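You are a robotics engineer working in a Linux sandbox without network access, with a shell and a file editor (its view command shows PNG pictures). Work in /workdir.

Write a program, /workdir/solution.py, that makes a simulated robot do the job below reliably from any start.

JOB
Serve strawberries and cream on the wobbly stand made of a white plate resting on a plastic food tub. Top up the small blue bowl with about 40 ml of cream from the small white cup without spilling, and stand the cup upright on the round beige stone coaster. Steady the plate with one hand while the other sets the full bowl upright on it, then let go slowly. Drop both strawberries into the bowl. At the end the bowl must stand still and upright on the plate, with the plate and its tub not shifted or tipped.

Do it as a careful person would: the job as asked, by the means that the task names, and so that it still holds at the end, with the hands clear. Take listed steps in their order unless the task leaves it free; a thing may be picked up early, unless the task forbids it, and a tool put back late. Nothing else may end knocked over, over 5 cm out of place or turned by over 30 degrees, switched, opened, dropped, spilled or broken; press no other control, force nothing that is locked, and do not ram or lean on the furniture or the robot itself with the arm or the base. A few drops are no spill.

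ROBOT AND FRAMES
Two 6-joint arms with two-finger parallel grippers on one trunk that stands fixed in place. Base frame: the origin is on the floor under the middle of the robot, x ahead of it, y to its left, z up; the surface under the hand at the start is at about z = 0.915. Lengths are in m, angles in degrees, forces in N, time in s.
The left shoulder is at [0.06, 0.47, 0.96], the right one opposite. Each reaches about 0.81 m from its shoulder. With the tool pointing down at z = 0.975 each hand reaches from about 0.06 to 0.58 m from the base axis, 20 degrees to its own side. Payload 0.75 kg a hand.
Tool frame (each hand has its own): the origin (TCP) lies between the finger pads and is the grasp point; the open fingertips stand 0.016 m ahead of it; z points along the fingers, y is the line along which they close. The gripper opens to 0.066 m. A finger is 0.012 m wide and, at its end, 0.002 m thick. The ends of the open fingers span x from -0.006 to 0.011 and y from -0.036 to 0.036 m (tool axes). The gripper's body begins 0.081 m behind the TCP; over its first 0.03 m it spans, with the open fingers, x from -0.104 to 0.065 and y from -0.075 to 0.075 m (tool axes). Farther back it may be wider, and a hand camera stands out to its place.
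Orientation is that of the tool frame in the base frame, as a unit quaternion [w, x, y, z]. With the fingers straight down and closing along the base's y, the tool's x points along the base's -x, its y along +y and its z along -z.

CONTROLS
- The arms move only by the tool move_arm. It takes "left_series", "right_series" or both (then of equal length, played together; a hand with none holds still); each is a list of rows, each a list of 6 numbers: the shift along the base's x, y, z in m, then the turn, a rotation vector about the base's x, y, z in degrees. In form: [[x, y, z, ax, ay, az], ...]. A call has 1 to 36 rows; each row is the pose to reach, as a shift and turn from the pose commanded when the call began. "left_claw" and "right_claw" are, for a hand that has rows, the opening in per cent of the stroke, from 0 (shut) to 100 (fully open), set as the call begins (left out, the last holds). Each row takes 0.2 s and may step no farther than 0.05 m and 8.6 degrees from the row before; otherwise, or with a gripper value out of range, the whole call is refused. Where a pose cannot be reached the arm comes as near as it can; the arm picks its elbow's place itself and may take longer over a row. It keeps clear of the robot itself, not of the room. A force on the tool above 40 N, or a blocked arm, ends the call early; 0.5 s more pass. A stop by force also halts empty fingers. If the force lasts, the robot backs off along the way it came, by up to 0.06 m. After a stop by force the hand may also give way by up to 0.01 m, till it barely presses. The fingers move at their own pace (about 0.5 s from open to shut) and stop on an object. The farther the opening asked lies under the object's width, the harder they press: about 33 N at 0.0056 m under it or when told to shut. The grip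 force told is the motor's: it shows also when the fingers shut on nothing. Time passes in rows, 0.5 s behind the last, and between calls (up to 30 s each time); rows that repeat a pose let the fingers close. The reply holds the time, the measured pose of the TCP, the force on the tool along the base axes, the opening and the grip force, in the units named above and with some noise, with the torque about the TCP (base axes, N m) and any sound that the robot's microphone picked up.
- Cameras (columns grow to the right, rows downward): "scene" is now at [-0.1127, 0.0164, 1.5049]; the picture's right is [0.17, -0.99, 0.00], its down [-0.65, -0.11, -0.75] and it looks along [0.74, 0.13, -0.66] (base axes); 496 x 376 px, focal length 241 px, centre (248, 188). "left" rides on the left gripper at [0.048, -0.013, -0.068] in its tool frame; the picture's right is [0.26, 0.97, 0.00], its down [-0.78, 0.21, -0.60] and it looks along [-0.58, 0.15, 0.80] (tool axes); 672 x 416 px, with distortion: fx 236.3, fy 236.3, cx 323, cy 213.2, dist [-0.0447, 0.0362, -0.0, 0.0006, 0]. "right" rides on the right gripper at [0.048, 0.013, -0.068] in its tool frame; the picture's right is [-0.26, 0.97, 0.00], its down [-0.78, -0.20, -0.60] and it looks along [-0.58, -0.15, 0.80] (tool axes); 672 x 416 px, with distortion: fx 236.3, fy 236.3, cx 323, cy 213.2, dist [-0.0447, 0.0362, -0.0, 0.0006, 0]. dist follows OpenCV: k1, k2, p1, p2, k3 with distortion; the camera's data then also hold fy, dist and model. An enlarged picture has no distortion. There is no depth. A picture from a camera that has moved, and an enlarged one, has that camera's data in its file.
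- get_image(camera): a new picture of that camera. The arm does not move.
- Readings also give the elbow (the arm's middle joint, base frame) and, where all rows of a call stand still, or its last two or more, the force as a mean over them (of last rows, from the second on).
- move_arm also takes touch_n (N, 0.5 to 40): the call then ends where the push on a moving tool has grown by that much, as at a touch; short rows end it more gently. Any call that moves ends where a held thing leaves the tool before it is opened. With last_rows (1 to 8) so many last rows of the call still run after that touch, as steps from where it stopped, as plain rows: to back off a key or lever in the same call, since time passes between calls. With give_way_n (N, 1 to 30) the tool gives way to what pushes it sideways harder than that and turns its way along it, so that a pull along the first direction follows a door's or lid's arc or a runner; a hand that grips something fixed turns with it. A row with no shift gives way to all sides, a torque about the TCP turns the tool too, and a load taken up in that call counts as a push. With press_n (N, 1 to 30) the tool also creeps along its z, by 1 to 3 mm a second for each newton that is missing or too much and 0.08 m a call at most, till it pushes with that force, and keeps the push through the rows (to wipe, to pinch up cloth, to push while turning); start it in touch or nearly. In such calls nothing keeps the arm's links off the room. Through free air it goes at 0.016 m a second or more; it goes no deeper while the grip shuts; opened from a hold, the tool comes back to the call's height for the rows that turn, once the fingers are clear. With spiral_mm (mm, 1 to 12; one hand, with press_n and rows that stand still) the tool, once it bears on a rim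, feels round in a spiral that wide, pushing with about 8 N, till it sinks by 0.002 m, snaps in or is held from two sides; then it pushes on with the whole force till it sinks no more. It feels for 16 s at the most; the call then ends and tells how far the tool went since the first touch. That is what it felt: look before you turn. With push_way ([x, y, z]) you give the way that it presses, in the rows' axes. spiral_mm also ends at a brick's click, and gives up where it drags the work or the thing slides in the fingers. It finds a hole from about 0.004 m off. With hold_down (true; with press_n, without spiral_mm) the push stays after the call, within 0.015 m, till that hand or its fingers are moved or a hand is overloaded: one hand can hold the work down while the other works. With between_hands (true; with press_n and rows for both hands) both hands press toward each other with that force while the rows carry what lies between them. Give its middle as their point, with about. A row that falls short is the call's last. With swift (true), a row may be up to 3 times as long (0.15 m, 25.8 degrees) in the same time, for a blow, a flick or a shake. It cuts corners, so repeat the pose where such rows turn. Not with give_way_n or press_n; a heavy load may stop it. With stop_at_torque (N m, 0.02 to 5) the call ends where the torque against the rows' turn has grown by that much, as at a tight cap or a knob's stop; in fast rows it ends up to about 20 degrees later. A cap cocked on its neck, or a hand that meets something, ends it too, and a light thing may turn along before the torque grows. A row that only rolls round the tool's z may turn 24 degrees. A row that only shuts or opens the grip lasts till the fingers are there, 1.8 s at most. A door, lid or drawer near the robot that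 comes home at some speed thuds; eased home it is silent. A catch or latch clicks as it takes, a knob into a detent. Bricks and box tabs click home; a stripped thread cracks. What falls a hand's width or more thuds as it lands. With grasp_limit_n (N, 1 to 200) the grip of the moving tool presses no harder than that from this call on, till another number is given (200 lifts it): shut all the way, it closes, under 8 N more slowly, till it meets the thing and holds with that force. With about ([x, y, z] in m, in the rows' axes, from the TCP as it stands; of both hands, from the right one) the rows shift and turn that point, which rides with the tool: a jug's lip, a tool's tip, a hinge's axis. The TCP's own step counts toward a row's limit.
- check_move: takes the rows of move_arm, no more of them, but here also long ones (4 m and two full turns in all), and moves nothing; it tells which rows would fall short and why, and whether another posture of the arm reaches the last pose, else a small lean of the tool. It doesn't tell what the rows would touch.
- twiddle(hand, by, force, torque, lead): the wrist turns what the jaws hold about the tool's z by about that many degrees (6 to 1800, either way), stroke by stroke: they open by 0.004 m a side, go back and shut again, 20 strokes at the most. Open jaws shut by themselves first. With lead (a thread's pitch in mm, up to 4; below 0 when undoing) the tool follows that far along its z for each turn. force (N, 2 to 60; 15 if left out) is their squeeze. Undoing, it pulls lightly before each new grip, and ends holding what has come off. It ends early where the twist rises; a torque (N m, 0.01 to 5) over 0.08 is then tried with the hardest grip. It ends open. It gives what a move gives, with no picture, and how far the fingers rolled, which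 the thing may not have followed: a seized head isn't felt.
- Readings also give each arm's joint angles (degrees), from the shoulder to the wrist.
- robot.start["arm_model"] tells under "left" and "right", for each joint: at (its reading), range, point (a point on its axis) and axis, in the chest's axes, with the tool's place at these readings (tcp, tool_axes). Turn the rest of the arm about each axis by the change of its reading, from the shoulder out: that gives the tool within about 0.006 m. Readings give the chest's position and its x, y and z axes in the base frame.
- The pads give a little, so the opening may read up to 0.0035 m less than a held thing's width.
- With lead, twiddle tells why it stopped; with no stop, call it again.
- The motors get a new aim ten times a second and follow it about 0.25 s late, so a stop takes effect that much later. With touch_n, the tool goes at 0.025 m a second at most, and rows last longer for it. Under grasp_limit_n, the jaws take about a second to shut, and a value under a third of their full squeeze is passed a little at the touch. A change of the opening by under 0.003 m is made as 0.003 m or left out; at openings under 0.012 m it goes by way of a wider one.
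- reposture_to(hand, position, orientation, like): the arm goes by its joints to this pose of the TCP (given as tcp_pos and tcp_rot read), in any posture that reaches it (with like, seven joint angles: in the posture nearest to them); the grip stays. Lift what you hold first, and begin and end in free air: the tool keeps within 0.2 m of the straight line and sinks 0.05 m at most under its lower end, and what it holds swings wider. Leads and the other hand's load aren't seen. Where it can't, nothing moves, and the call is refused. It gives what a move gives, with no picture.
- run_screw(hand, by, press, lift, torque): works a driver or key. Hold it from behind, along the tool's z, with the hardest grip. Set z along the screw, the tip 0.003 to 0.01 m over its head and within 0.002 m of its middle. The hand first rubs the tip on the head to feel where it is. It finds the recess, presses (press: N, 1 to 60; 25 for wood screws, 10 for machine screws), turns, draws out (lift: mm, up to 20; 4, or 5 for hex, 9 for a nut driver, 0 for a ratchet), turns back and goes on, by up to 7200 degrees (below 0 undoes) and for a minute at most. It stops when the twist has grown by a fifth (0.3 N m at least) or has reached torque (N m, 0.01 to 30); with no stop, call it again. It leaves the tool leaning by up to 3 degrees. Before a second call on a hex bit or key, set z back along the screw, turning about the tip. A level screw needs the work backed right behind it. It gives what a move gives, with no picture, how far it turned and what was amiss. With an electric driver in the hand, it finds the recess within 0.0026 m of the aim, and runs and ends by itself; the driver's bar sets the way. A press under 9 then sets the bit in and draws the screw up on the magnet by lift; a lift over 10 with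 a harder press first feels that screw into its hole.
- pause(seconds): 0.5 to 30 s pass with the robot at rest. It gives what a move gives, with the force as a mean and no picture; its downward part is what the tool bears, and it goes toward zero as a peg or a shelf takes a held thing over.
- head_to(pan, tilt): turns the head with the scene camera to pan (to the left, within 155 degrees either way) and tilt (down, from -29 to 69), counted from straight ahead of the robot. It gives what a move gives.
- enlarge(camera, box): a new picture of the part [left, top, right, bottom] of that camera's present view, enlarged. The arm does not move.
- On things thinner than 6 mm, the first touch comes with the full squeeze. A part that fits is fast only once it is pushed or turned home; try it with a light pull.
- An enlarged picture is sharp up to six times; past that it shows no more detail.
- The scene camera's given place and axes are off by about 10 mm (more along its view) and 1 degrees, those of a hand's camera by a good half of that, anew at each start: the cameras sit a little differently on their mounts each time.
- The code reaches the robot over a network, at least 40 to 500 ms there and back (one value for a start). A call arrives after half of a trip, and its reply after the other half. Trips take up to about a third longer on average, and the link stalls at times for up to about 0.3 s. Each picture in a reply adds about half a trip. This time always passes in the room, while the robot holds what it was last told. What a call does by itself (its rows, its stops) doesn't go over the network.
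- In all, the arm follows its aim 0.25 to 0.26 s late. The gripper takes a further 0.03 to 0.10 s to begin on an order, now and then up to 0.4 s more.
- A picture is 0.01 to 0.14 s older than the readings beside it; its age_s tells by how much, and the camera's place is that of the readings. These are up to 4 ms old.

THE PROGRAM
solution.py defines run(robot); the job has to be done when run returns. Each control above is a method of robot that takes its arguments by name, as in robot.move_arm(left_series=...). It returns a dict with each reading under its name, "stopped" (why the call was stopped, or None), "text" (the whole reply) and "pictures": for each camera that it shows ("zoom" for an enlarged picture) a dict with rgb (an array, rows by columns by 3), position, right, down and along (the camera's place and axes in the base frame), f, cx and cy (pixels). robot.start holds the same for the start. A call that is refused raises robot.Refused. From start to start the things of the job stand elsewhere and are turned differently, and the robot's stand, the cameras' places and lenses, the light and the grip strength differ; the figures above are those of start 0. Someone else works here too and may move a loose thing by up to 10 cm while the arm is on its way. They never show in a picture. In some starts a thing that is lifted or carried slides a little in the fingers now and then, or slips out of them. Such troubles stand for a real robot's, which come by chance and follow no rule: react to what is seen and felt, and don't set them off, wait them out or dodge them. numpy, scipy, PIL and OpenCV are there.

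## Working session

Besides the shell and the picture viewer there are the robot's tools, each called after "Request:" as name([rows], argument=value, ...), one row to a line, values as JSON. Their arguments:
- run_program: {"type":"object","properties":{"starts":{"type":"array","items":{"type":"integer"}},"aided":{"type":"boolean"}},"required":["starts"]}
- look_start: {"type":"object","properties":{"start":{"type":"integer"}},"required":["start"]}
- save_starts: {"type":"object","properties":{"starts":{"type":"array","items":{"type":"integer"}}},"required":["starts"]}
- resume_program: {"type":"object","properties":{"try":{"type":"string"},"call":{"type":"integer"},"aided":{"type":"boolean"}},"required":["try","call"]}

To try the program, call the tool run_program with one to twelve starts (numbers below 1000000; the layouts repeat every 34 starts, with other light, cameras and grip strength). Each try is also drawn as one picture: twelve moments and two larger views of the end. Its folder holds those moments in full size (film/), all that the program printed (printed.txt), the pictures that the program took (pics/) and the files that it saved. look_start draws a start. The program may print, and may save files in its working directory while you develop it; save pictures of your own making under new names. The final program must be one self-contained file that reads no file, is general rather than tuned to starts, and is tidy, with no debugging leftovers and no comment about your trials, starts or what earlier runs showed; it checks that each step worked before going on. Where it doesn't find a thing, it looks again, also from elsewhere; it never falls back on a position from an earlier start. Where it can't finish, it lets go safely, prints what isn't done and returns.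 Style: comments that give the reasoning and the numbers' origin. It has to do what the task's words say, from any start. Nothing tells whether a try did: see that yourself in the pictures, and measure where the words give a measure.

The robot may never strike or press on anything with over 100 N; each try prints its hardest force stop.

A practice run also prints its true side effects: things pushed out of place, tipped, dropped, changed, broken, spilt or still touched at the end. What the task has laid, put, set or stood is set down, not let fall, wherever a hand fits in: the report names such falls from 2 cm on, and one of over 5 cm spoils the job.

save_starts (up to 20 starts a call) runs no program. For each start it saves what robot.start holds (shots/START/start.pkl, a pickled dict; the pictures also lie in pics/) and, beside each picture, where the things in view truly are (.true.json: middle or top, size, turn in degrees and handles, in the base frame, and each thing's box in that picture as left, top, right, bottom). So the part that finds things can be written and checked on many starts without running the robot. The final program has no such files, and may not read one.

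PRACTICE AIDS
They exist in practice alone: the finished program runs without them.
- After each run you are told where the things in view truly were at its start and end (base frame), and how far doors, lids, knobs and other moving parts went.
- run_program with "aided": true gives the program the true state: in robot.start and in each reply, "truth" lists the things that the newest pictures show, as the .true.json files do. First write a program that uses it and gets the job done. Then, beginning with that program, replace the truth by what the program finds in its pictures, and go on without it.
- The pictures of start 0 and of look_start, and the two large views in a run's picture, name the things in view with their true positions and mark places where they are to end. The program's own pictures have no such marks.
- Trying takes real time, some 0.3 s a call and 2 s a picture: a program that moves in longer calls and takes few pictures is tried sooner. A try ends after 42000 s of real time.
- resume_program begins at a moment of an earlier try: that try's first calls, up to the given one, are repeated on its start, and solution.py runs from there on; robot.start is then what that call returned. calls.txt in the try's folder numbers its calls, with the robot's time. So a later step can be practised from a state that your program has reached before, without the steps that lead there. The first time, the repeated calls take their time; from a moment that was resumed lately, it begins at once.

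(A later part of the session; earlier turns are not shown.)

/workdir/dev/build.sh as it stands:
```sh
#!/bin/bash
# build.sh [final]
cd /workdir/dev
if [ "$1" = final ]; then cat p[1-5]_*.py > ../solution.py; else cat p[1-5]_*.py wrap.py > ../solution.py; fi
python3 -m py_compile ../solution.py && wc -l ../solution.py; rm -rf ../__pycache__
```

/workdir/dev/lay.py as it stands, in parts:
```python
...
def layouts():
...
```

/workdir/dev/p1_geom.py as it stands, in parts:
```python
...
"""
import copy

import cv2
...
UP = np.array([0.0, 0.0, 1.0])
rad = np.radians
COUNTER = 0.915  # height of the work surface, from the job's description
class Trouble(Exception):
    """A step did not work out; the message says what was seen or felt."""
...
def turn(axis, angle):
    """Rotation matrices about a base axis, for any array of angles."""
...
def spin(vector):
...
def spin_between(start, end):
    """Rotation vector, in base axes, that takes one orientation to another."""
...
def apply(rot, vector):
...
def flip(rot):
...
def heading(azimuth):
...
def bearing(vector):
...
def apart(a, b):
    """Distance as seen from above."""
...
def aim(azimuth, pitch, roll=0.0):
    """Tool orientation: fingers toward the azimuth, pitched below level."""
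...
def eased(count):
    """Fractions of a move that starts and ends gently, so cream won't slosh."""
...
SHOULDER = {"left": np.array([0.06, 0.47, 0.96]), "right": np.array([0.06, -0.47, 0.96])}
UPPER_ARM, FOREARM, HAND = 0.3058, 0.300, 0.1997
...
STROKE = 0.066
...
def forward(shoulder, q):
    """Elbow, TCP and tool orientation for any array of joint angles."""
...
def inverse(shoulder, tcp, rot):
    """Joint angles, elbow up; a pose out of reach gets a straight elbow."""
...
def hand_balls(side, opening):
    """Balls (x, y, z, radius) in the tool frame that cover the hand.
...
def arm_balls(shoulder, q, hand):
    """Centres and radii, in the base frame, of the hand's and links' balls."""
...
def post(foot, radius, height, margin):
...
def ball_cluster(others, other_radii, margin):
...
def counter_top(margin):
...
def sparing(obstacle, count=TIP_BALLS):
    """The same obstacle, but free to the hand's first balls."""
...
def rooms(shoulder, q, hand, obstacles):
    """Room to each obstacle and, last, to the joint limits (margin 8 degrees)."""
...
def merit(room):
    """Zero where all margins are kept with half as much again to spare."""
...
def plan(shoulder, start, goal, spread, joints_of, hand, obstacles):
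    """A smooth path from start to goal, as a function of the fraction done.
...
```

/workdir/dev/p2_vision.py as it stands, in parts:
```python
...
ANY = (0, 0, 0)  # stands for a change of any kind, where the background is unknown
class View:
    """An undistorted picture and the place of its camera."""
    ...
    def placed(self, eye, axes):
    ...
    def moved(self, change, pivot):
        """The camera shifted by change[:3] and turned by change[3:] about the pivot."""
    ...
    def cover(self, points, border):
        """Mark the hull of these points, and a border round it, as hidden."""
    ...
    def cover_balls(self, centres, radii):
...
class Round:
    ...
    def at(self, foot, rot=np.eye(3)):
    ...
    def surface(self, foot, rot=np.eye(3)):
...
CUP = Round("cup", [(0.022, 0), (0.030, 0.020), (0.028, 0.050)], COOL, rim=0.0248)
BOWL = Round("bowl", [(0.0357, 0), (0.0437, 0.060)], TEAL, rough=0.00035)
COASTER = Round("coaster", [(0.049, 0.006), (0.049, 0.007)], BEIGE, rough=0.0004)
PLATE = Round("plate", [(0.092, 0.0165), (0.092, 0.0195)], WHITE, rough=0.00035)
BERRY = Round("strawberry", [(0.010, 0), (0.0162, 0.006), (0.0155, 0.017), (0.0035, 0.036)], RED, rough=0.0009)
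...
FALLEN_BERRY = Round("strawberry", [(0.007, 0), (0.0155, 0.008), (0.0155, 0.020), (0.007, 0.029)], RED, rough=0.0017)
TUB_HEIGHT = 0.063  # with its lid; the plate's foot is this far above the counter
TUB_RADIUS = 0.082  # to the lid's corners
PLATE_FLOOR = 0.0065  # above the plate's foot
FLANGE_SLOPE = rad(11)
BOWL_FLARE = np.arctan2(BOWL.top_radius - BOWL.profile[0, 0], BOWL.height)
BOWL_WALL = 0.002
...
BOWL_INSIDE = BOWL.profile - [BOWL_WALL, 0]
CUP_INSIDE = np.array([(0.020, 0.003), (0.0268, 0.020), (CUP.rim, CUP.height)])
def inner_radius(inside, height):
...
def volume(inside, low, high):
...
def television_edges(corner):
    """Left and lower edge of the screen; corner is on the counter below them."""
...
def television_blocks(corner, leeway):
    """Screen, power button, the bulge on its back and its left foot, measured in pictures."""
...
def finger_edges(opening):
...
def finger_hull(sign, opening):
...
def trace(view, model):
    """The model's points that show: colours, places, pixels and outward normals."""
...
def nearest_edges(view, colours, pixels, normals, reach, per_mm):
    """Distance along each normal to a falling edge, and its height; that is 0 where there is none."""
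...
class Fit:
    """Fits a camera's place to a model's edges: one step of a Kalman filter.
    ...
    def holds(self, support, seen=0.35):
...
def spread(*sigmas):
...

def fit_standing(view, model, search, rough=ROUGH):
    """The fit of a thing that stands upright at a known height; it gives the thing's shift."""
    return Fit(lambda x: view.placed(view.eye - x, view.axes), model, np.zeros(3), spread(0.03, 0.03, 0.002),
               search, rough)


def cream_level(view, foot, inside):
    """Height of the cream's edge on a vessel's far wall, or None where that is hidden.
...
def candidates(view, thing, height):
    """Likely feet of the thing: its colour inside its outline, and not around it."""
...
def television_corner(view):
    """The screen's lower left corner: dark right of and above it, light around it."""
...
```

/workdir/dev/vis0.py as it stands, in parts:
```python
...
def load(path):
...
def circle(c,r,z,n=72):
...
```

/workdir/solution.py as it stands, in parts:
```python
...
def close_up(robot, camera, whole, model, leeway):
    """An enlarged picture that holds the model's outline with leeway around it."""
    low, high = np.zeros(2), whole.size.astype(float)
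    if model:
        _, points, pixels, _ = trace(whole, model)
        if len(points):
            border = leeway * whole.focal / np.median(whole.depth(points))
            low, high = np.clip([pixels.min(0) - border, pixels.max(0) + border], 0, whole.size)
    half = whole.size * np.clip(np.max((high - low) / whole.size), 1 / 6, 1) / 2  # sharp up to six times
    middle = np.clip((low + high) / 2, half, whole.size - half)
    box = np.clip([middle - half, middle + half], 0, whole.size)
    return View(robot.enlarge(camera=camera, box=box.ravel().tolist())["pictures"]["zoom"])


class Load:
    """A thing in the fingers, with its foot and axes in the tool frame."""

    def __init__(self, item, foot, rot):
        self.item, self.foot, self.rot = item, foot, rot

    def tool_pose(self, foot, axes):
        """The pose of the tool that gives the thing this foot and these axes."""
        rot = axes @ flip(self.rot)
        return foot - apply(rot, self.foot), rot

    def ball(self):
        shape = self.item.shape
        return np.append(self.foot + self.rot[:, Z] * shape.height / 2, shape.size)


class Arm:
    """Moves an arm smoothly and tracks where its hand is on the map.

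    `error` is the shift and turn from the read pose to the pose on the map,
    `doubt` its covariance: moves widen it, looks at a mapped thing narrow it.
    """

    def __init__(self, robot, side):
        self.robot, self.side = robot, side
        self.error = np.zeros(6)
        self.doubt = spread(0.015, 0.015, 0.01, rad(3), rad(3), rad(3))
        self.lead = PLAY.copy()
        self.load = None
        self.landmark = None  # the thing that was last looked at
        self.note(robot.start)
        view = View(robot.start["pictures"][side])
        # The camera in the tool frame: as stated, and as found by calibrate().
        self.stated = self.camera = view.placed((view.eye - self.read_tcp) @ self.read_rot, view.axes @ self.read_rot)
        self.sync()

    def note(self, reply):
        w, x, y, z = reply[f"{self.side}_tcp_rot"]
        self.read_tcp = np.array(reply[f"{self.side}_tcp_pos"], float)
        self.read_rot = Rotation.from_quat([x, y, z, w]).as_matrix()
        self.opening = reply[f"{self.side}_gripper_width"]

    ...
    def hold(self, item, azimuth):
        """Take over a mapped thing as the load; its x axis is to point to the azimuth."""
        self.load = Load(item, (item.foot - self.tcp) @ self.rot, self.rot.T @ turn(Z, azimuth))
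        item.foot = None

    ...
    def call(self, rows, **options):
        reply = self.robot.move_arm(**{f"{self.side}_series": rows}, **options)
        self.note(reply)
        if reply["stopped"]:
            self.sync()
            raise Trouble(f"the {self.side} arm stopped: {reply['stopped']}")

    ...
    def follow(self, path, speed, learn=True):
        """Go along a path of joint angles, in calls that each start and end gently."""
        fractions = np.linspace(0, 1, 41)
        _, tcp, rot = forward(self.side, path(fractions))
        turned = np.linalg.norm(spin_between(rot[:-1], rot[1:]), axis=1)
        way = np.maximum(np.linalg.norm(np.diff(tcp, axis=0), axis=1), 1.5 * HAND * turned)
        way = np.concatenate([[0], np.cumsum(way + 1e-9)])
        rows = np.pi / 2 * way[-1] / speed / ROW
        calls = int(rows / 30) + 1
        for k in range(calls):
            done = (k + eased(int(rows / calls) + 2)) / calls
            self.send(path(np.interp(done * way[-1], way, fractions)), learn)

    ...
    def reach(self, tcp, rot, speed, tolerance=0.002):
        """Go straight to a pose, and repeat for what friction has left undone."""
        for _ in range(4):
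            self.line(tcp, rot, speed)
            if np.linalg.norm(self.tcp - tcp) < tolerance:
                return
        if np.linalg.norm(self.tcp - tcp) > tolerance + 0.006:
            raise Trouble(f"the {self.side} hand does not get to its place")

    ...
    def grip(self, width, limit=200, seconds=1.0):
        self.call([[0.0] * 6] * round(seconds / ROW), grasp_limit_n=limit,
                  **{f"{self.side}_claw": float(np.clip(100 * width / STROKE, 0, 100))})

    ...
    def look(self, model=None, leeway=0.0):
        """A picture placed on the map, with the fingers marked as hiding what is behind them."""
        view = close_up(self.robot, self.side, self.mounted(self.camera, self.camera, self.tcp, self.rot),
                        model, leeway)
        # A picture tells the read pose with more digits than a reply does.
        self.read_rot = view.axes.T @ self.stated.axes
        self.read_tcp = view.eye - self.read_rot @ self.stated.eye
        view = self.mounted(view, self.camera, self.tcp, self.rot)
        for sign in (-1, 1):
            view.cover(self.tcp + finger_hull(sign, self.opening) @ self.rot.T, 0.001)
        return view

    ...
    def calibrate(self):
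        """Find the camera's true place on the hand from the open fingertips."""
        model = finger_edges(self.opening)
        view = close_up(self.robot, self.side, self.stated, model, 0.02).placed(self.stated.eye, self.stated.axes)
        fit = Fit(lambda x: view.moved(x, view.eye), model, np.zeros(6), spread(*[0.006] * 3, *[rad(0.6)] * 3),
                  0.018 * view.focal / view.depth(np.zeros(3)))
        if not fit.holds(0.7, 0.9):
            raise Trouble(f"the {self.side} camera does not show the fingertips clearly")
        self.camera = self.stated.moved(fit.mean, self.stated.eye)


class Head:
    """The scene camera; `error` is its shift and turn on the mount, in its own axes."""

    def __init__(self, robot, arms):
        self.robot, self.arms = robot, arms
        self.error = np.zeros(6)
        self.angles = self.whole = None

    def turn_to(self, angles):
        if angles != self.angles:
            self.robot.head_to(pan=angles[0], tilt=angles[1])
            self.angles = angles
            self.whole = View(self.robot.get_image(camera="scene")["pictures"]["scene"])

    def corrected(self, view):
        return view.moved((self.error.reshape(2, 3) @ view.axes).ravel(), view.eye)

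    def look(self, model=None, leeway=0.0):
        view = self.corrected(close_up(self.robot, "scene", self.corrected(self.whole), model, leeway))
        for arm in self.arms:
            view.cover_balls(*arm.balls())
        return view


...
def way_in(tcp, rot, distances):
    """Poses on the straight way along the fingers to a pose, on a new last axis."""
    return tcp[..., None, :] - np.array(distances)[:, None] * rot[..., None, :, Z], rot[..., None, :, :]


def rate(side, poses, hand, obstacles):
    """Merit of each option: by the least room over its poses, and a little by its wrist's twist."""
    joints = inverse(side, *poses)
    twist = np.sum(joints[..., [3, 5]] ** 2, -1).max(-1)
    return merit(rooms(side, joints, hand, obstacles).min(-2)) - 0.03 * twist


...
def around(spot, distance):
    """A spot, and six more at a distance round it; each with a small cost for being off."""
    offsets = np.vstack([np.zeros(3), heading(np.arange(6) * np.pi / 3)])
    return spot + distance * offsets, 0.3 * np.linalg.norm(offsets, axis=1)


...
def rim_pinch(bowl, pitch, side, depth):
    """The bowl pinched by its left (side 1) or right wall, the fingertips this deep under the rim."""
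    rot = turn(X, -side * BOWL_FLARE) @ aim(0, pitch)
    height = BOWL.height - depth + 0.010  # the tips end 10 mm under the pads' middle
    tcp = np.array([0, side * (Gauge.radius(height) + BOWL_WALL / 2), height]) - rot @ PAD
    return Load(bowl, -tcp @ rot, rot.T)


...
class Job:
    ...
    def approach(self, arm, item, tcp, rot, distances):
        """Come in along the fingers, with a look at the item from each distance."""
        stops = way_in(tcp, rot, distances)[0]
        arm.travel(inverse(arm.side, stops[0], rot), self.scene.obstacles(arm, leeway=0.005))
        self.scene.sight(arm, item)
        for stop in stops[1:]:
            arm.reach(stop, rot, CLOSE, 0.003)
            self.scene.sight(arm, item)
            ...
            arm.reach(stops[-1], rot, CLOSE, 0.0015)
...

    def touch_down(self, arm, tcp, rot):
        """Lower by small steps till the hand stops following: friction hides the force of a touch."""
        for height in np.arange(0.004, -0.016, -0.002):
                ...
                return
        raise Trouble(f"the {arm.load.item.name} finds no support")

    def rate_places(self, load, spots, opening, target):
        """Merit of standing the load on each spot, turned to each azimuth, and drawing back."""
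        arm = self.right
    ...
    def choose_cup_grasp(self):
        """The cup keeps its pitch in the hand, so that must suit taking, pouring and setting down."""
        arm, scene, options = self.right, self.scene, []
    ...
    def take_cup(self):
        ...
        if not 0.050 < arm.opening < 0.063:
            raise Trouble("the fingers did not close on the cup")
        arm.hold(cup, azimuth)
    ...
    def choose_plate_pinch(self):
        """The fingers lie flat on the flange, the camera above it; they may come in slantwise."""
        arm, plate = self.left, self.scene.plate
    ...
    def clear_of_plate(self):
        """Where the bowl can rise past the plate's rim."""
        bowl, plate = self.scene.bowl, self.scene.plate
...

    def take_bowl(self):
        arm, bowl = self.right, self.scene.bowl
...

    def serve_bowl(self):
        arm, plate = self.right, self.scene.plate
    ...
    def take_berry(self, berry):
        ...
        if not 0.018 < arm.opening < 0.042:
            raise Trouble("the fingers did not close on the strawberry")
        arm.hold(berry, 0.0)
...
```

```bash
cd /workdir; cat dev/v8.py dev/lay.py dev/v5.py; ls runs/009_start16 | head -30; nproc; free -g
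```

```text
exec(open('v5.py').read().split("ims=[]; which")[0])
R='../runs/009_start16/pics/'
cases=[(s,zooms(s)[1],CUP,0) for s in (0,5,6,10,12,30)]+[(16,R+'014_zoom',CUP,0),(16,R+'070_zoom',CUP,1),(0,'../runs/006_start0/pics/007_zoom',CUP,1)]+[(s,zooms(s)[1],BOWL,0) for s in (0,5,6,10,12,30)]+[(16,n,BOWL,0) for n in(R+'013_zoom',R+'183_zoom','../runs/012_start16/pics/121_zoom','../runs/012_start16/pics/120_zoom','../runs/011_start16/pics/131_zoom')]
for s,n,T,hand in cases:
    v=View(vis0.load(n)); p=foot(s,T)
    f=Fit(lambda x:v.moved(x,v.eye),T.at(p),np.zeros(6),spread(.03,.03,.012,*[.05 if hand else .017]*3),.05*v.focal/v.depth(p),T.rough,4)
    I=CUP_INSIDE if T is CUP else BOWL_INSIDE
    l=cream_level(f.view_of(f.mean),p,I); print(s,T.name,round(f.support,2),l and round(l*1000,2),l and round(volume(I,.003,l)*1e6,1))
import os,json,pickle,numpy as np
def layouts():
    out={}
    for s in sorted(int(x) for x in os.listdir('/workdir/shots')):
        th={}
        for c in('scene','left','right'):
            f=f'/workdir/shots/{s}/pics/000_{c}.true.json'
            if os.path.exists(f):
                for t in json.load(open(f))['things']: th[t['name']]=np.array(t['centre'])
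        out[s]=th
    return out
if __name__=='__main__':
    for s,th in layouts().items():
        P=th['side plate']; st=pickle.load(open(f'/workdir/shots/{s}/start.pkl','rb'))
        f=lambda n:(np.round((th[n]-P)[:2]*1000).astype(int) if n in th else None)
        print(s,P[:2],'bowl',f('meal bowl'),'cup',f('toothpick cup'),'R',np.round(st['right_tcp_pos'][:2],2),'L',np.round(st['left_tcp_pos'][:2],2))
    st=pickle.load(open(f'/workdir/shots/0/start.pkl','rb')); print([ (j['range']) for j in st['arm_model']['right']['joints']] if 'joints' in st['arm_model']['right'] else st['arm_model']['right']); print(st.keys()); print(st['pictures']['right'].keys(), st['pictures']['right']['position'], st['pictures']['right']['along'])
import os,sys,pickle,json,glob,time
exec(open('p1_geom.py').read()+open('p2_vision.py').read()+open('dbg.py').read())
np.set_printoptions(precision=1,suppress=True,linewidth=200)
def truth(s,name):
    d=json.load(open(f'../shots/{s}/pics/000_scene.true.json')); d=d if isinstance(d,list) else d['things']
    return [np.array(t['centre']) for t in d if name in t['name']]
def foot(s,T,k=0):
    L=truth(s,{PLATE:'side plate',CUP:'toothpick cup',BOWL:'meal bowl',COASTER:'coaster',BERRY:'strawberry'}[T])
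    if not L: return None
    p=sorted(L,key=lambda p:p[1])[k]; p[2]=.978 if T is PLATE else .915; return p
def zooms(s): return [n[:-4] for n in sorted(glob.glob(f'../runs/007_start{s}/pics/*zoom.png'))]
rng=np.random.default_rng(0)
def test(label,s,n,T,p,hand,sd=.008,k=6):
    v=View(vis0.load(n)); res=[]
    def fit(w,search):
        if hand: return Fit(lambda x:w.moved(x,w.eye+w.axes[2]*.08),T.at(p),np.zeros(6),spread(.015,.015,.012,.05,.05,.05),search*w.focal/w.depth(p),T.rough,8)
        return Fit(lambda x:w.moved(x,w.eye),T.at(p),np.zeros(6),spread(.03,.03,.012,.017,.017,.017),search*w.focal/w.depth(p),T.rough)
    t=time.time(); f=fit(v,.05); t=time.time()-t; base=f.view_of(f.mean)
    best=f
    for i in range(k):
        g=fit(base.moved(np.r_[rng.normal(0,sd,3),rng.normal(0,.02 if hand else .003,3)],base.eye),.03); res.append(g)
        if g.support>best.support: best=g
    d=[np.linalg.norm(g.view_of(g.mean).eye-p)*1000 for g in res]
    print(f'{label:8s}{s:3d} first {f.support:.2f}/{f.seen:.2f}/{f.score:.2f} again',np.array([g.support*100 for g in res]).round().astype(int),'dist',np.array(d)-np.linalg.norm(v.eye-p)*1000,f'{t:.2f}s')
    return overlay(min(res,key=lambda g:g.support))
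ims=[]; which=sys.argv[1]
R='../runs/009_start16/pics/'; Z9=[n[:-4] for n in sorted(glob.glob(R+'*zoom.png'))]
if 'p' in which:
    for s in (0,5,6,10,12,30): ims.append(test('plate',s,zooms(s)[0],PLATE,foot(s,PLATE),0))
    ims.append(test('plate',16,R+'012_zoom',PLATE,foot(16,PLATE),0))
    ims.append(test('plateH',16,R+'066_zoom',PLATE,foot(16,PLATE),1))
    ims.append(test('plateH',16,R+'213_zoom',PLATE,foot(16,PLATE),1))
if 'a' in which:
    for s in (0,5,6,10,12,30):
        for T in (CUP,BOWL,COASTER):
            if foot(s,T) is not None: ims.append(test(T.name,s,zooms(s)[1],T,foot(s,T),0,k=3))
if 'b' in which:
    for s in (0,5,6,10,12,30): ims.append(test('berryH',s,zooms(s)[-1],BERRY,foot(s,BERRY),1,k=3))
if 'h' in which:
    for n in ('070','076','079'): ims.append(test('cupH',16,R+n+'_zoom',CUP,foot(16,CUP),1,sd=.004))
    for n,T in(('007_zoom',CUP),('012_zoom',CUP),('021_zoom',BOWL)): ims.append(test(T.name+'H',0,'../runs/006_start0/pics/'+n,T,foot(0,T),1,sd=.004))
vis0.save('a',ims,3)
calls.txt
f001_measure_plate.jpg
f002_measure_plate.jpg
f003_measure_bowl.jpg
f004_measure_cup.jpg
f005_measure_coast.jpg
f006_measure_straw.jpg
f007_measure_straw.jpg
f008_measure_straw.jpg
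f009_measure_straw.jpg
f010_measure_straw.jpg
f011_measure_straw.jpg
f012_measure_straw.jpg
f013_measure_straw.jpg
f014_measure_straw.jpg
f015_measure_straw.jpg
f016_measure_straw.jpg
f017_measure_straw.jpg
f018_measure_straw.jpg
f019_measure_straw.jpg
f020_measure_straw.jpg
f021_measure_straw.jpg
f022_measure_straw.jpg
f023_measure_straw.jpg
f024_find_television.jpg
f025_levels.jpg
f026_calibrate.jpg
f027_sight_plate.jpg
f028_sight_cup.jpg
f029_sight_cup.jpg
2
               total        used        free      shared  buff/cache   available
Mem:               3           0           3           0           0           3
Swap:              0           0           0
```

```bash
cd /workdir; python3 - <<'E'
import pickle
st=pickle.load(open('shots/0/start.pkl','rb')); print([k for k in st]); print(st['left_joint angles'] if 'left_joint angles' in st else None)
E
head -12 runs/009_start16/calls.txt | cut -c1-220; cat dev/dbg.py; grep -n "stand_cup" -A22 runs/009_start16/log.txt | cut -c1-170 | head -60
```

```text
['stopped', 'text', 'time', 'left_tcp_pos', 'left_tcp_rot', 'left_wrist_force', 'left_ft_torque', 'left_gripper_width', 'left_grasp_force', 'left_joint angles', 'left_elbow', 'right_tcp_pos', 'right_tcp_rot', 'right_wrist_force', 'right_ft_torque', 'right_gripper_width', 'right_grasp_force', 'right_joint angles', 'right_elbow', 'chest position', 'chest axes', 'head pan, tilt', 'pictures', 'arm_model']
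[60.0, 23.5, 0.0, 31.9, 0.0, 125.1, 59.9]
1 1.4 s reposture_to
2 2.2 s reposture_to
3 4.3 s move_arm
4 6.6 s move_arm
5 10.3 s move_arm
6 13.6 s move_arm
7 14.8 s head_to
8 15.0 s get_image
9 15.3 s enlarge
10 15.7 s enlarge
11 16.1 s enlarge
12 16.4 s enlarge
import vis0
def overlay(fit,scale=1):
    v=fit.view_of(fit.mean); im=np.ascontiguousarray(v.rgb.copy()); im[v.covered>0]=im[v.covered>0]//2+np.uint8([0,0,60])
    c,p,px0,n=trace(fit.view_of(fit.prior),fit.model)
    for u in px0[::2]:
        if np.all(np.abs(u)<5000): cv2.circle(im,tuple(int(round(x)) for x in u),1,(255,255,0),-1)
    c,p,px,n=trace(v,fit.model)
    if len(p):
        per=1e-3*v.focal/np.median(v.depth(p)); fine=getattr(fit,'fine',1.5); d,f=nearest_edges(v,c,px,n,fine,per); good=(f>0)&(np.abs(d)<.7*fine)
        for u,g in zip(px,good):
            if np.all(np.abs(u)<5000): cv2.circle(im,tuple(int(round(x)) for x in u),1,(0,255,0) if g else (255,0,255),-1)
    cv2.putText(im,f'{fit.support:.2f} {fit.seen:.2f}',(5,im.shape[0]-8),0,.6,(255,255,0),2)
    return im
217:[ 256.5 c161] == stand_cup
218-[ 256.5 c161] == set_down coaster   
219-[ 258.4 c162]       truth toothpick cup [ 299. -140. 1032.] tilt 2
220-[ 258.4 c162]     line r to [ 311.  -134.  1038.8] [80. 51.] miss [-1.1 -0.2  1.6] [0.  0.1 0.3]
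221-[ 263.2 c163]       truth toothpick cup [ 450. -105. 1049.] tilt 2
222-[ 268.1 c164]       truth toothpick cup [ 591. -106. 1004.] tilt 1
223-[ 268.1 c165]       truth toothpick cup [ 591. -106. 1005.] tilt 1
224-[ 268.1 c165]   f057 check_load sup 0.64 seen 0.68 d [12.4 -4.6 -8.2] [ 3.2 -2.3 -2.8]
225-[ 268.1 c165]     load True [16.3  4.8 25.4] foot [603.1 -96.6 978.8] axis [ 4.4 -3.5]
226-[ 268.1 c166]       truth toothpick cup [ 592. -106. 1005.] tilt 1
227-[ 268.1 c166]   f058 sight_coast sup 0.98 seen 0.43 d [10.   5.2  6.4] [ 0.5 -0.8  0.2]
228-[ 268.1 c166]     r error [20.1 13.   1.7] [ 0.  -0.6  0.1] tcp [ 611.6  -96.7 1015.4]
229-[ 271.6 c167]       truth toothpick cup [ 568. -122.  957.] tilt 6
230-[ 271.6 c167]     line r to [ 588.  -112.9  977.1] [15. 48.] miss [ -0.7   0.5 -10.5] [-0.5  1.  -0. ]
231-[ 273.1 c168]       truth toothpick cup [ 569. -123.  961.] tilt 6
232-[ 273.1 c168]     line r to [ 588.  -112.9  977.1] [15. 48.] miss [ 0.1 -0.5 -6.3] [-0.5  0.5 -0.1]
233-[ 274.4 c169]       truth toothpick cup [ 569. -121.  968.] tilt 6
234-[ 274.4 c169]     line r to [ 588.  -112.9  977.1] [15. 48.] miss [-0.1  0.9  0.7] [ 0.4 -0.2  0.3]
235-[ 274.4 c170]   f059 sight_coast sup 0.83 seen 0.54 d [1.2 1.6 0. ] [-0.4  0.5  0.7]
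236-[ 274.4 c170]     r error [21.4 14.5  1.7] [-0.4 -0.1  0.8] tcp [ 589.8 -110.2  978.2]
237-[ 276.6 c171]       truth toothpick cup [ 567. -124.  952.] tilt 6
238-[ 276.6 c171]     line r to [ 588.  -112.9  960.1] [15. 48.] miss [-0.5 -1.   1.5] [ 0.  -0.   0.1]
239-[ 276.6 c171] == touch_down right  
```

```bash
cd /workdir/dev; cat > p3_robot.py <<'E'


# ------------------------------------------------------------ arms and head

ROW = 0.2  # seconds
MOST_ROWS = 36
# Top speeds of the TCP in m/s; turns count by the way that they move the wrist.
FREE, CARRY, CLOSE, CREEP = 0.16, 0.07, 0.05, 0.015
PAD = np.array([0.0035, 0, 0.008])  # middle of the fingers' last 16 mm, in the tool frame
# The hand is some millimetres and 2 to 6 degrees from where it is read, mostly
# through the wrist; the map is off by as much as the head camera is.
FIRST_DOUBT = spread(0.015, 0.015, 0.006, *rad([1, 1, 1, 3, 3, 3]))
DRIFT = spread(0.002, 0.002, 0.002, *rad([0.4, 0.4, 0.4, 1.5, 1.5, 1.5]))  # with each long move


def play(q):
    """How far its command must lead each joint before it moves down, or up, its range.

    Measured in free air; the shoulder's depends on how far it holds the hand out.
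    """
    reach = apart(forward(np.zeros(3), q)[1], 0)
    return rad([[-0.13, -0.05 - 4.4 * reach, -0.85, -0.25, -0.4, -0.15],
                [0.13, 0.65 - 1.7 * reach, 0.1, 0.2, 0.2, 0.15]])


def close_up(robot, camera, whole, model, leeway):
    """An enlarged picture that holds the model's outline with leeway around it."""
    low, high = np.zeros(2), whole.size.astype(float)
    if model:
        _, points, pixels, _ = trace(whole, model)
        if len(points):
            border = leeway * whole.focal / np.median(whole.depth(points))
            low, high = np.clip([pixels.min(0) - border, pixels.max(0) + border], 0, whole.size)
    half = whole.size * np.clip(np.max((high - low) / whole.size), 1 / 6, 1) / 2  # sharp up to six times
    middle = np.clip((low + high) / 2, half, whole.size - half)
    box = np.clip([middle - half, middle + half], 0, whole.size)
    return View(robot.enlarge(camera=camera, box=box.ravel().tolist())["pictures"]["zoom"])


class Load:
    """A thing in the fingers, with its foot and axes in the tool frame."""

    def __init__(self, item, foot, rot, width=0.0):
        self.item, self.foot, self.rot, self.width = item, foot, rot, width

    def tool_pose(self, foot, axes):
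        """The pose of the tool that gives the thing this foot and these axes."""
        rot = axes @ flip(self.rot)
        return foot - apply(rot, self.foot), rot

    def ball(self):
        shape = self.item.shape
        return np.append(self.foot + self.rot[:, Z] * shape.height / 2, shape.size)


class Arm:
    """Moves an arm smoothly and tracks where its hand is on the map.

    `error` is the shift of the shoulder on the map, then the offsets of the six
    joints from their readings. `doubt` is its covariance: moves widen it, and
    looks at a mapped thing narrow it.
    """

    def __init__(self, robot, side):
        self.robot, self.side, self.base = robot, side, SHOULDER[side]
        self.error, self.doubt = np.zeros(9), FIRST_DOUBT
        self.learnt = np.zeros((2, 6))  # what this arm's play differs by
        self.load = None
        self.landmark = None  # the thing that was last looked for
        self.way_out = None  # where the hand came from, while it is close to things
        self.note(robot.start)
        self.sent = self.read
        # The camera in the tool frame: as stated, and as found by calibrate().
        view = View(robot.start["pictures"][side])
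        self.stated = view.placed((view.eye - self.tcp) @ self.rot, view.axes @ self.rot)
        self.camera = None

    def note(self, reply):
        w, x, y, z = reply[f"{self.side}_tcp_rot"]
        self.read = inverse(self.base, np.array(reply[f"{self.side}_tcp_pos"]),
                            Rotation.from_quat([x, y, z, w]).as_matrix())
        self.posture = reply[f"{self.side}_joint angles"]
        self.opening = reply[f"{self.side}_gripper_width"]

    def pose(self, error):
        return forward(self.base + error[..., :3], self.read + error[..., 3:])[1:]

    @property
    def shoulder(self):
        return self.base + self.error[:3]

    @property
    def joints(self):
        return self.read + self.error[3:]

    @property
    def tcp(self):
        return self.pose(self.error)[0]

    @property
    def rot(self):
        return self.pose(self.error)[1]

    def uncertainty(self, point):
        """How far off its place a mapped point may seem to lie, as seen from the hand."""
        tcp, rot = self.pose(self.error + np.linalg.cholesky(self.doubt).T)
        return np.linalg.norm(apply(flip(rot), point - tcp) - (point - self.tcp) @ self.rot)

    def hand(self, opening=None):
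        """The hand's balls: as it is now, or empty with the given opening."""
        if opening is not None:
            return hand_balls(self.side, opening)
        return np.vstack([self.hand(self.opening), self.load.ball()]) if self.load else self.hand(self.opening)

    def balls(self):
        return arm_balls(self.shoulder, self.joints, self.hand())

    def hold(self, item, azimuth):
        """Take over a mapped thing as the load; its x axis is to point to the azimuth."""
        self.load = Load(item, (item.foot - self.tcp) @ self.rot, self.rot.T @ turn(Z, azimuth), self.opening)
        self.doubt = self.doubt + DRIFT / 2
        item.foot, item.sure = None, False

    def load_pose(self):
        return self.tcp + self.rot @ self.load.foot, self.rot @ self.load.rot

    # Moving

    def at_ease(self):
        """The command in the middle of the joints' play, where they neither push nor sag."""
        return self.read + (play(self.read) + self.learnt).mean(0)

    def sync(self):
        """Command the present pose anew, since rows count from a command that no reply tells."""
        self.sent = self.at_ease()
        _, tcp, rot = forward(self.base, self.sent)
        x, y, z, w = Rotation.from_matrix(rot).as_quat()
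        try:
            self.note(self.robot.reposture_to(hand=self.side, position=tcp.tolist(), orientation=[w, x, y, z],
                                              like=self.posture))
        except self.robot.Refused:
            self.sent = self.read

    def command(self, commands, **options):
        """Send joint commands as rows, with more rows between those that are too far apart."""
        commands = np.array([self.sent, *commands])
        _, tcp, rot = forward(self.base, commands)
        steps = np.maximum(np.linalg.norm(np.diff(tcp, axis=0), axis=1) / 0.045,
                           np.linalg.norm(spin_between(rot[:-1], rot[1:]), axis=1) / rad(8))
        commands = np.concatenate([np.linspace(a, b, int(step) + 2)[1:]
                                   for a, b, step in zip(commands, commands[1:], steps)])
        for first in range(0, len(commands), MOST_ROWS):
            part = commands[first:first + MOST_ROWS]
            _, tcp, rot = forward(self.base, [self.sent, *part])
            rows = np.hstack([tcp[1:] - tcp[0], np.degrees(spin_between(rot[0], rot[1:]))])
            reply = self.robot.move_arm(**{f"{self.side}_series": rows.tolist()}, **options)
            self.sent = part[-1]
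            self.note(reply)
            if reply["stopped"]:
                self.sync()
                raise Trouble(f"the {self.side} arm stopped: {reply['stopped']}")

    def send(self, joints, learn=True):
        """Pass through these joint angles, one a row, each command leading by the joint's play."""
        before, lead, commands = self.read, self.sent - self.read, []
        for target in joints - self.error[3:]:
            limits = play(target) + self.learnt
            # The lead changes sides within the first 0.15 degrees of a reversal.
            lead = np.clip(lead + (target - before) * (limits[1] - limits[0]) / rad(0.15), *limits)
            commands.append(target + lead)
            before = target
        tcp, rot = self.tcp, self.rot
        self.command(commands + commands[-1:])
        way = np.linalg.norm(self.tcp - tcp) / 0.3 + np.linalg.norm(spin_between(rot, self.rot)) / 2
        self.doubt = self.doubt + DRIFT * way
        if learn:
            at_limit = np.isclose(limits, lead)
            surprise = np.clip(self.sent - self.read - lead, -rad(0.8), rad(0.8)) * at_limit.any(0)
            self.learnt = np.clip(self.learnt + surprise * np.where(at_limit, 0.7, 0.3), -rad(1.2), rad(1.2))
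            self.learnt[1] = np.maximum(self.learnt[1], self.learnt[0] - 0.6 * np.ptp(play(self.read), axis=0))

    def follow(self, path, speed, learn=True):
        """Go along a path of joint angles, in calls that each start and end gently."""
        fractions = np.linspace(0, 1, 41)
        _, tcp, rot = forward(self.shoulder, path(fractions))
        turned = np.linalg.norm(spin_between(rot[:-1], rot[1:]), axis=1)
        way = np.maximum(np.linalg.norm(np.diff(tcp, axis=0), axis=1), 1.5 * HAND * turned)
        way = np.concatenate([[0], np.cumsum(way + 1e-9)])
        rows = np.pi / 2 * way[-1] / speed / ROW
        calls = int(rows / (MOST_ROWS - 5)) + 1
        for k in range(calls):
            done = (k + eased(int(rows / calls) + 2)) / calls
            self.send(path(np.interp(done * way[-1], way, fractions)), learn)

    def line(self, tcp, rot, speed, learn=True):
        start_tcp, start_rot = self.tcp, self.rot
        turning = spin_between(start_rot, rot)
        self.follow(lambda t: inverse(self.shoulder, start_tcp + (tcp - start_tcp) * t[:, None],
                                      spin(turning * t[:, None]) @ start_rot), speed, learn)

    def reach(self, tcp, rot, speed, tolerance=0.002):
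        """Go straight to a pose, and repeat for what friction has left undone."""
        for _ in range(4):
            if np.linalg.norm(self.tcp - tcp) < tolerance and np.linalg.norm(spin_between(self.rot, rot)) < rad(1):
                return
            self.line(tcp, rot, speed)
        if np.linalg.norm(self.tcp - tcp) > tolerance + 0.006:
            raise Trouble(f"the {self.side} hand does not get to its place")

    def travel(self, tcp, rot, obstacles):
        """Go round the obstacles to a pose; a vessel in the hand turns only about the vertical."""
        self.way_out = None
        if not (self.load and self.load.item.shape in (CUP, BOWL)):
            path = plan(self.shoulder, self.joints, inverse(self.shoulder, tcp, rot), rad([20, 20, 20, 15, 20, 10]),
                        lambda q: q, self.hand(), obstacles)
            return self.follow(path, 1.5 * CARRY if self.load else FREE)

        def joints_of(state):
            return inverse(self.shoulder, state[..., :3], turn(Z, state[..., 3]) @ rot)

        def swung_by(angle):
            return plan(self.shoulder, np.append(self.tcp, -angle), np.append(tcp, 0), [0.05, 0.05, 0.04, 0.4],
                        joints_of, self.hand(), obstacles)

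        swing = spin_between(self.rot, rot)[Z]
        try:
            path = swung_by(swing)
        except Trouble:
            path = swung_by(swing - np.copysign(2 * np.pi, swing))
        self.reach(*forward(self.shoulder, path(np.zeros(1))[0])[1:], CLOSE, 0.01)
        self.follow(path, CARRY)

    def grip(self, width, limit=200, seconds=0.6):
        self.command([self.at_ease()] * round(seconds / ROW), grasp_limit_n=limit,
                     **{f"{self.side}_claw": float(np.clip(100 * width / STROKE, 0, 100))})

    def let_go(self, width):
        """Ease the squeeze, then open in the smallest steps that the gripper makes."""
        self.load = None
        for opening in (self.opening + 0.004, self.opening + 0.008, width):
            self.grip(opening, limit=3, seconds=0.8)

    # Seeing

    def look(self, model=None, leeway=0.0):
        """A picture placed on the map, with the fingers marked as hiding what is behind them."""
        view = close_up(self.robot, self.side, self.mounted(self.camera, self.error), model, leeway)
        # A picture tells the read pose with more digits than a reply does.
        rot = view.axes.T @ self.stated.axes
        self.read = inverse(self.base, view.eye - rot @ self.stated.eye, rot)
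        view = self.mounted(view, self.error)
        for sign in (-1, 1):
            view.cover(self.tcp + finger_hull(sign, self.opening) @ self.rot.T, 0.001)
        return view

    def mounted(self, view, error):
        """The view, with its camera put where it is if the arm has this error."""
        tcp, rot = self.pose(error)
        return view.placed(tcp + rot @ self.camera.eye, self.camera.axes @ rot.T)

    def check_load(self, leeway=0.004):
        """Make sure that the load is still held, and see whether it has slid in the fingers."""
        load, shape = self.load, self.load.item.shape
        held = self.opening > load.width - 0.007
        if held and shape in (CUP, BOWL):
            def model(eye):
                return [(ANY, *edge[1:]) for edge in shape.at(load.foot, load.rot)(eye)]

            view = self.look(shape.at(*self.load_pose()), 3 * leeway).placed(self.camera.eye, self.camera.axes)
            # Between the flat pads it slides and swivels far more easily than it moves across them.
            fit = Fit(lambda x: view.moved(x, PAD), model, np.zeros(6), spread(leeway, 0.0015, leeway, *rad([2, 5, 2])),
                      2.5 * leeway * view.focal / view.depth(load.ball()[:3]), shape.rough, tries=4)
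            if fit.holds(0.8, 0.25) and fit.score > 1.15 * fit.score_unmoved:
                back = spin(-fit.mean[3:])
                load.foot, load.rot = PAD + back @ (load.foot - PAD - fit.mean[:3]), back @ load.rot
            held = shape is CUP or fit.holds(0.5, 0.25)  # the bowl's wall is too thin to show in the opening
        if not held:
            self.load = None
            if shape is BERRY:
                load.item.shape = FALLEN_BERRY
            raise Trouble(f"the {shape.name} is not in the hand")

    def calibrate(self):
        """Find the camera's true place on the hand from the open fingertips."""
        model = finger_edges(self.opening)
        view = close_up(self.robot, self.side, self.stated, model, 0.02).placed(self.stated.eye, self.stated.axes)
        fit = Fit(lambda x: view.moved(x, view.eye), model, np.zeros(6), spread(*[0.006] * 3, *[rad(0.6)] * 3),
                  0.018 * view.focal / view.depth(np.zeros(3)), tries=8)
        if not fit.holds(0.75, 0.9):
            raise Trouble(f"the {self.side} camera does not show the fingertips clearly")
        self.camera = self.stated.moved(fit.mean, self.stated.eye)


class Head:
    """The scene camera; `error` is its shift and turn on the mount, in its own axes."""

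    def __init__(self, robot, arms):
        self.robot, self.arms = robot, arms
        self.error = np.zeros(6)
        self.angles = self.whole = None

    def turn_to(self, angles):
        if angles != self.angles:
            self.robot.head_to(pan=angles[0], tilt=angles[1])
            self.angles = angles
            self.whole = View(self.robot.get_image(camera="scene")["pictures"]["scene"])

    def corrected(self, view):
        return view.moved((self.error.reshape(2, 3) @ view.axes).ravel(), view.eye)

    def look(self, model=None, leeway=0.0):
        view = self.corrected(close_up(self.robot, "scene", self.corrected(self.whole), model, leeway))
        for arm in self.arms:
            view.cover_balls(*arm.balls())
        return view

    def sightline(self, item, leeway):
        """An obstacle in the place of the cone through which the head sees an item."""
        along = np.linspace(0.04, 0.7, 16)
        return ball_cluster(item.top + along[:, None] * (self.whole.eye - item.top),
                            (item.shape.radius + leeway) * (1 - along), 0.01)
E
cat > p4_map.py <<'E'


# --------------------------------------------------------------------- map

# Pan and tilt in degrees: first the view of the whole counter, then others.
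HEAD_POSES = [(-8, 42), (-26, 46), (14, 46), (-8, 33)]
MOVED = 0.006  # the head finds a thing again within a third of this


class Item:
    """A thing on the map: where its foot was last seen, and whether that is taken to hold."""

    def __init__(self, shape, floor=None):
        self.shape, self.name = shape, shape.name
        self.floor = floor  # how far above its foot other things stand on it
        self.foot, self.sure = None, False

    @property
    def model(self):
        return self.shape.at(self.foot)

    @property
    def top(self):
        return self.foot + UP * self.shape.height

    @property
    def seat(self):
        return self.foot + UP * self.floor

    def bears(self, foot, within):
        return foot is not None and abs(foot[Z] - self.seat[Z]) < 0.002 and apart(foot, self.foot) < within


class Scene:
    """Where the things stand, as the head camera sees them."""

    def __init__(self, head, arms):
        self.head, self.arms = head, arms
        self.plate, self.coaster = Item(PLATE, PLATE_FLOOR), Item(COASTER, COASTER.height)
        self.bowl, self.cup = Item(BOWL), Item(CUP)
        self.berries = [Item(BERRY), Item(BERRY)]  # those that are not in the bowl yet
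        self.television = None
        self.levelled = False

    def items(self):
        """The things that are not in a hand."""
        held = [arm.load.item for arm in self.arms if arm.load]
        return [item for item in (self.plate, self.coaster, self.bowl, self.cup, *self.berries) if item not in held]

    def standing(self, but=None):
        return [item for item in self.items() if item.foot is not None and item is not but]

    def obstacles(self, arm, target=None, leeway=0.0, over_counter=0.014):
        """What the arm must clear; the fingertips may come close to the target and the counter.

        The margins cover the map's error and the arm's sag; leeway adds to them.
        """
        def about(item, obstacle):
            return sparing(obstacle) if item is target else obstacle

        counter = counter_top(over_counter + leeway)
        found = [sparing(counter) if target else counter]
        for item in self.standing():
            lift = PLATE_FLOOR if item is self.plate else 0  # the plate's rim overhangs
            found.append(about(item, post(item.foot + UP * lift, item.shape.radius, item.shape.height - lift,
                                          0.012 + leeway)))
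        if self.plate.foot is not None:
            found.append(about(self.plate, post(self.plate.foot - UP * TUB_HEIGHT, TUB_RADIUS, TUB_HEIGHT,
                                                0.012 + leeway)))
        if self.television is not None:
            found += television_blocks(self.television, leeway)
        return found + [ball_cluster(*other.balls(), 0.03 + leeway) for other in self.arms if other is not arm]

    def hide(self, view, item, foot):
        """Mark what other things hide of an item at this foot."""
        for other in self.standing(but=item):
            if abs(other.top[Z] - foot[Z] - item.shape.height) > 0.015 and view.eye[Z] > other.top[Z]:
                in_front = other.top[Z] > foot[Z] + item.shape.height
            else:
                in_front = apart(view.eye, other.foot) < apart(view.eye, foot)
            if in_front and other is not self.coaster:
                view.cover(other.shape.surface(other.foot), 0.002)

    def fit(self, eye, item, guess, leeway):
        """Fit the item's outline near a guess, in an enlarged picture; the fit gives its shift."""
        model = item.shape.at(guess)
        view = eye.look(model, leeway)
        self.hide(view, item, guess)
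        search = leeway * view.focal / view.depth(guess)
        if item is self.plate and not self.levelled:
            # The plate's known size and height tell how the head camera is truly tilted, and how high.
            fit = Fit(lambda x: view.moved(x[2:] - [*x[:2], 0, 0, 0, 0], view.eye), model, np.zeros(8),
                      spread(0.05, 0.05, *[0.01] * 3, *[rad(1)] * 3), search, PLATE.rough, tries=4)
            self.levelled = fit.holds(0.75, 0.7)
            self.head.error += (fit.mean[2:].reshape(2, 3) @ view.axes.T).ravel() * self.levelled
            return fit
        return fit_standing(view, model, search, item.shape.rough)

    def measure(self, eye, item, guess, leeway):
        fit = self.fit(eye, item, guess, leeway)
        return guess + [*fit.mean[:2], 0] if fit.holds(0.65, 0.4) and fit.score > 0.13 * fit.seen else None

    def seek(self, eye, item, near=None, within=np.inf):
        """Search one camera's whole view for the item: on the plate, on the coaster, on the counter."""
        whole, others = eye.look(), self.standing(but=item)
        bearers = [other for other in others if other.floor and not item.floor]
        for other in others:
            if not other.floor:
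                whole.cover(other.shape.surface(other.foot), 0.001)
        for bearer in (*bearers, None):
            if bearer is None and self.plate in others:
                whole.cover(PLATE.surface(self.plate.foot), 0.001)
            height = bearer.seat[Z] if bearer else COUNTER + TUB_HEIGHT * (item is self.plate)
            for guess in candidates(whole, item.shape, height):
                if bearer and not bearer.bears(guess, bearer.shape.radius - 0.01):
                    continue
                if near is None or apart(guess, near) < within:
                    foot = self.measure(eye, item, guess, 0.022)
                    if foot is not None and all(other.floor or apart(foot, other.foot) > 0.02 for other in others):
                        return foot
        return None

    def locate(self, item):
        """Make sure of the item's place: where it was, else anywhere, with the head turned several ways."""
        self.head.turn_to(HEAD_POSES[0])
        foot = None if item.foot is None else self.measure(self.head, item, item.foot, 0.012)
        for angles in HEAD_POSES:
            if foot is None:
                self.head.turn_to(angles)
                foot = self.seek(self.head, item)
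        self.head.turn_to(HEAD_POSES[0])
        item.sure = foot is not None
        if item.sure:
            item.foot = foot

    def review(self, spot):
        """Look whether a thing near a spot has been moved; what an arm hides counts as unmoved."""
        for item in self.standing():
            if apart(item.foot, spot) < 0.2:
                foot = self.measure(self.head, item, item.foot, 0.012)
                if foot is None:
                    foot = self.seek(self.head, item, item.foot, 0.13)
                if foot is not None and apart(foot, item.foot) > MOVED:
                    item.foot = foot
                    raise Trouble(f"the {item.name} has been moved")

    def find_television(self):
        for angles in HEAD_POSES:
            self.head.turn_to(angles)
            corner = television_corner(self.head.look())
            if corner is not None:
                view = self.head.look(television_edges(corner), 0.04)
                fit = fit_standing(view, television_edges(corner), 0.03 * view.focal / view.depth(corner))
                self.television = corner + [*fit.mean[:2], 0] if fit.holds(0.5) else corner
                break
        self.head.turn_to(HEAD_POSES[0])

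    def cream_in(self, item, inside):
        """The cream's level in a vessel as the head sees it, or None."""
        fit = self.fit(self.head, item, item.foot, 0.008)
        return cream_level(fit.view_of(fit.mean), item.foot, inside) if fit.holds(0.7, 0.6) else None

    def sight(self, arm, item):
        """Correct the hand's place on the map by what its camera shows of the item; gives that picture."""
        if arm.landmark is not item:
            arm.doubt = arm.doubt + spread(0.004, 0.004, 0.002, *[0] * 6)  # the map's error from thing to thing
            arm.landmark = item
        leeway = 0.005 + 1.8 * arm.uncertainty(item.top)
        view = arm.look(item.model, leeway)
        self.hide(view, item, item.foot)
        if arm.load:
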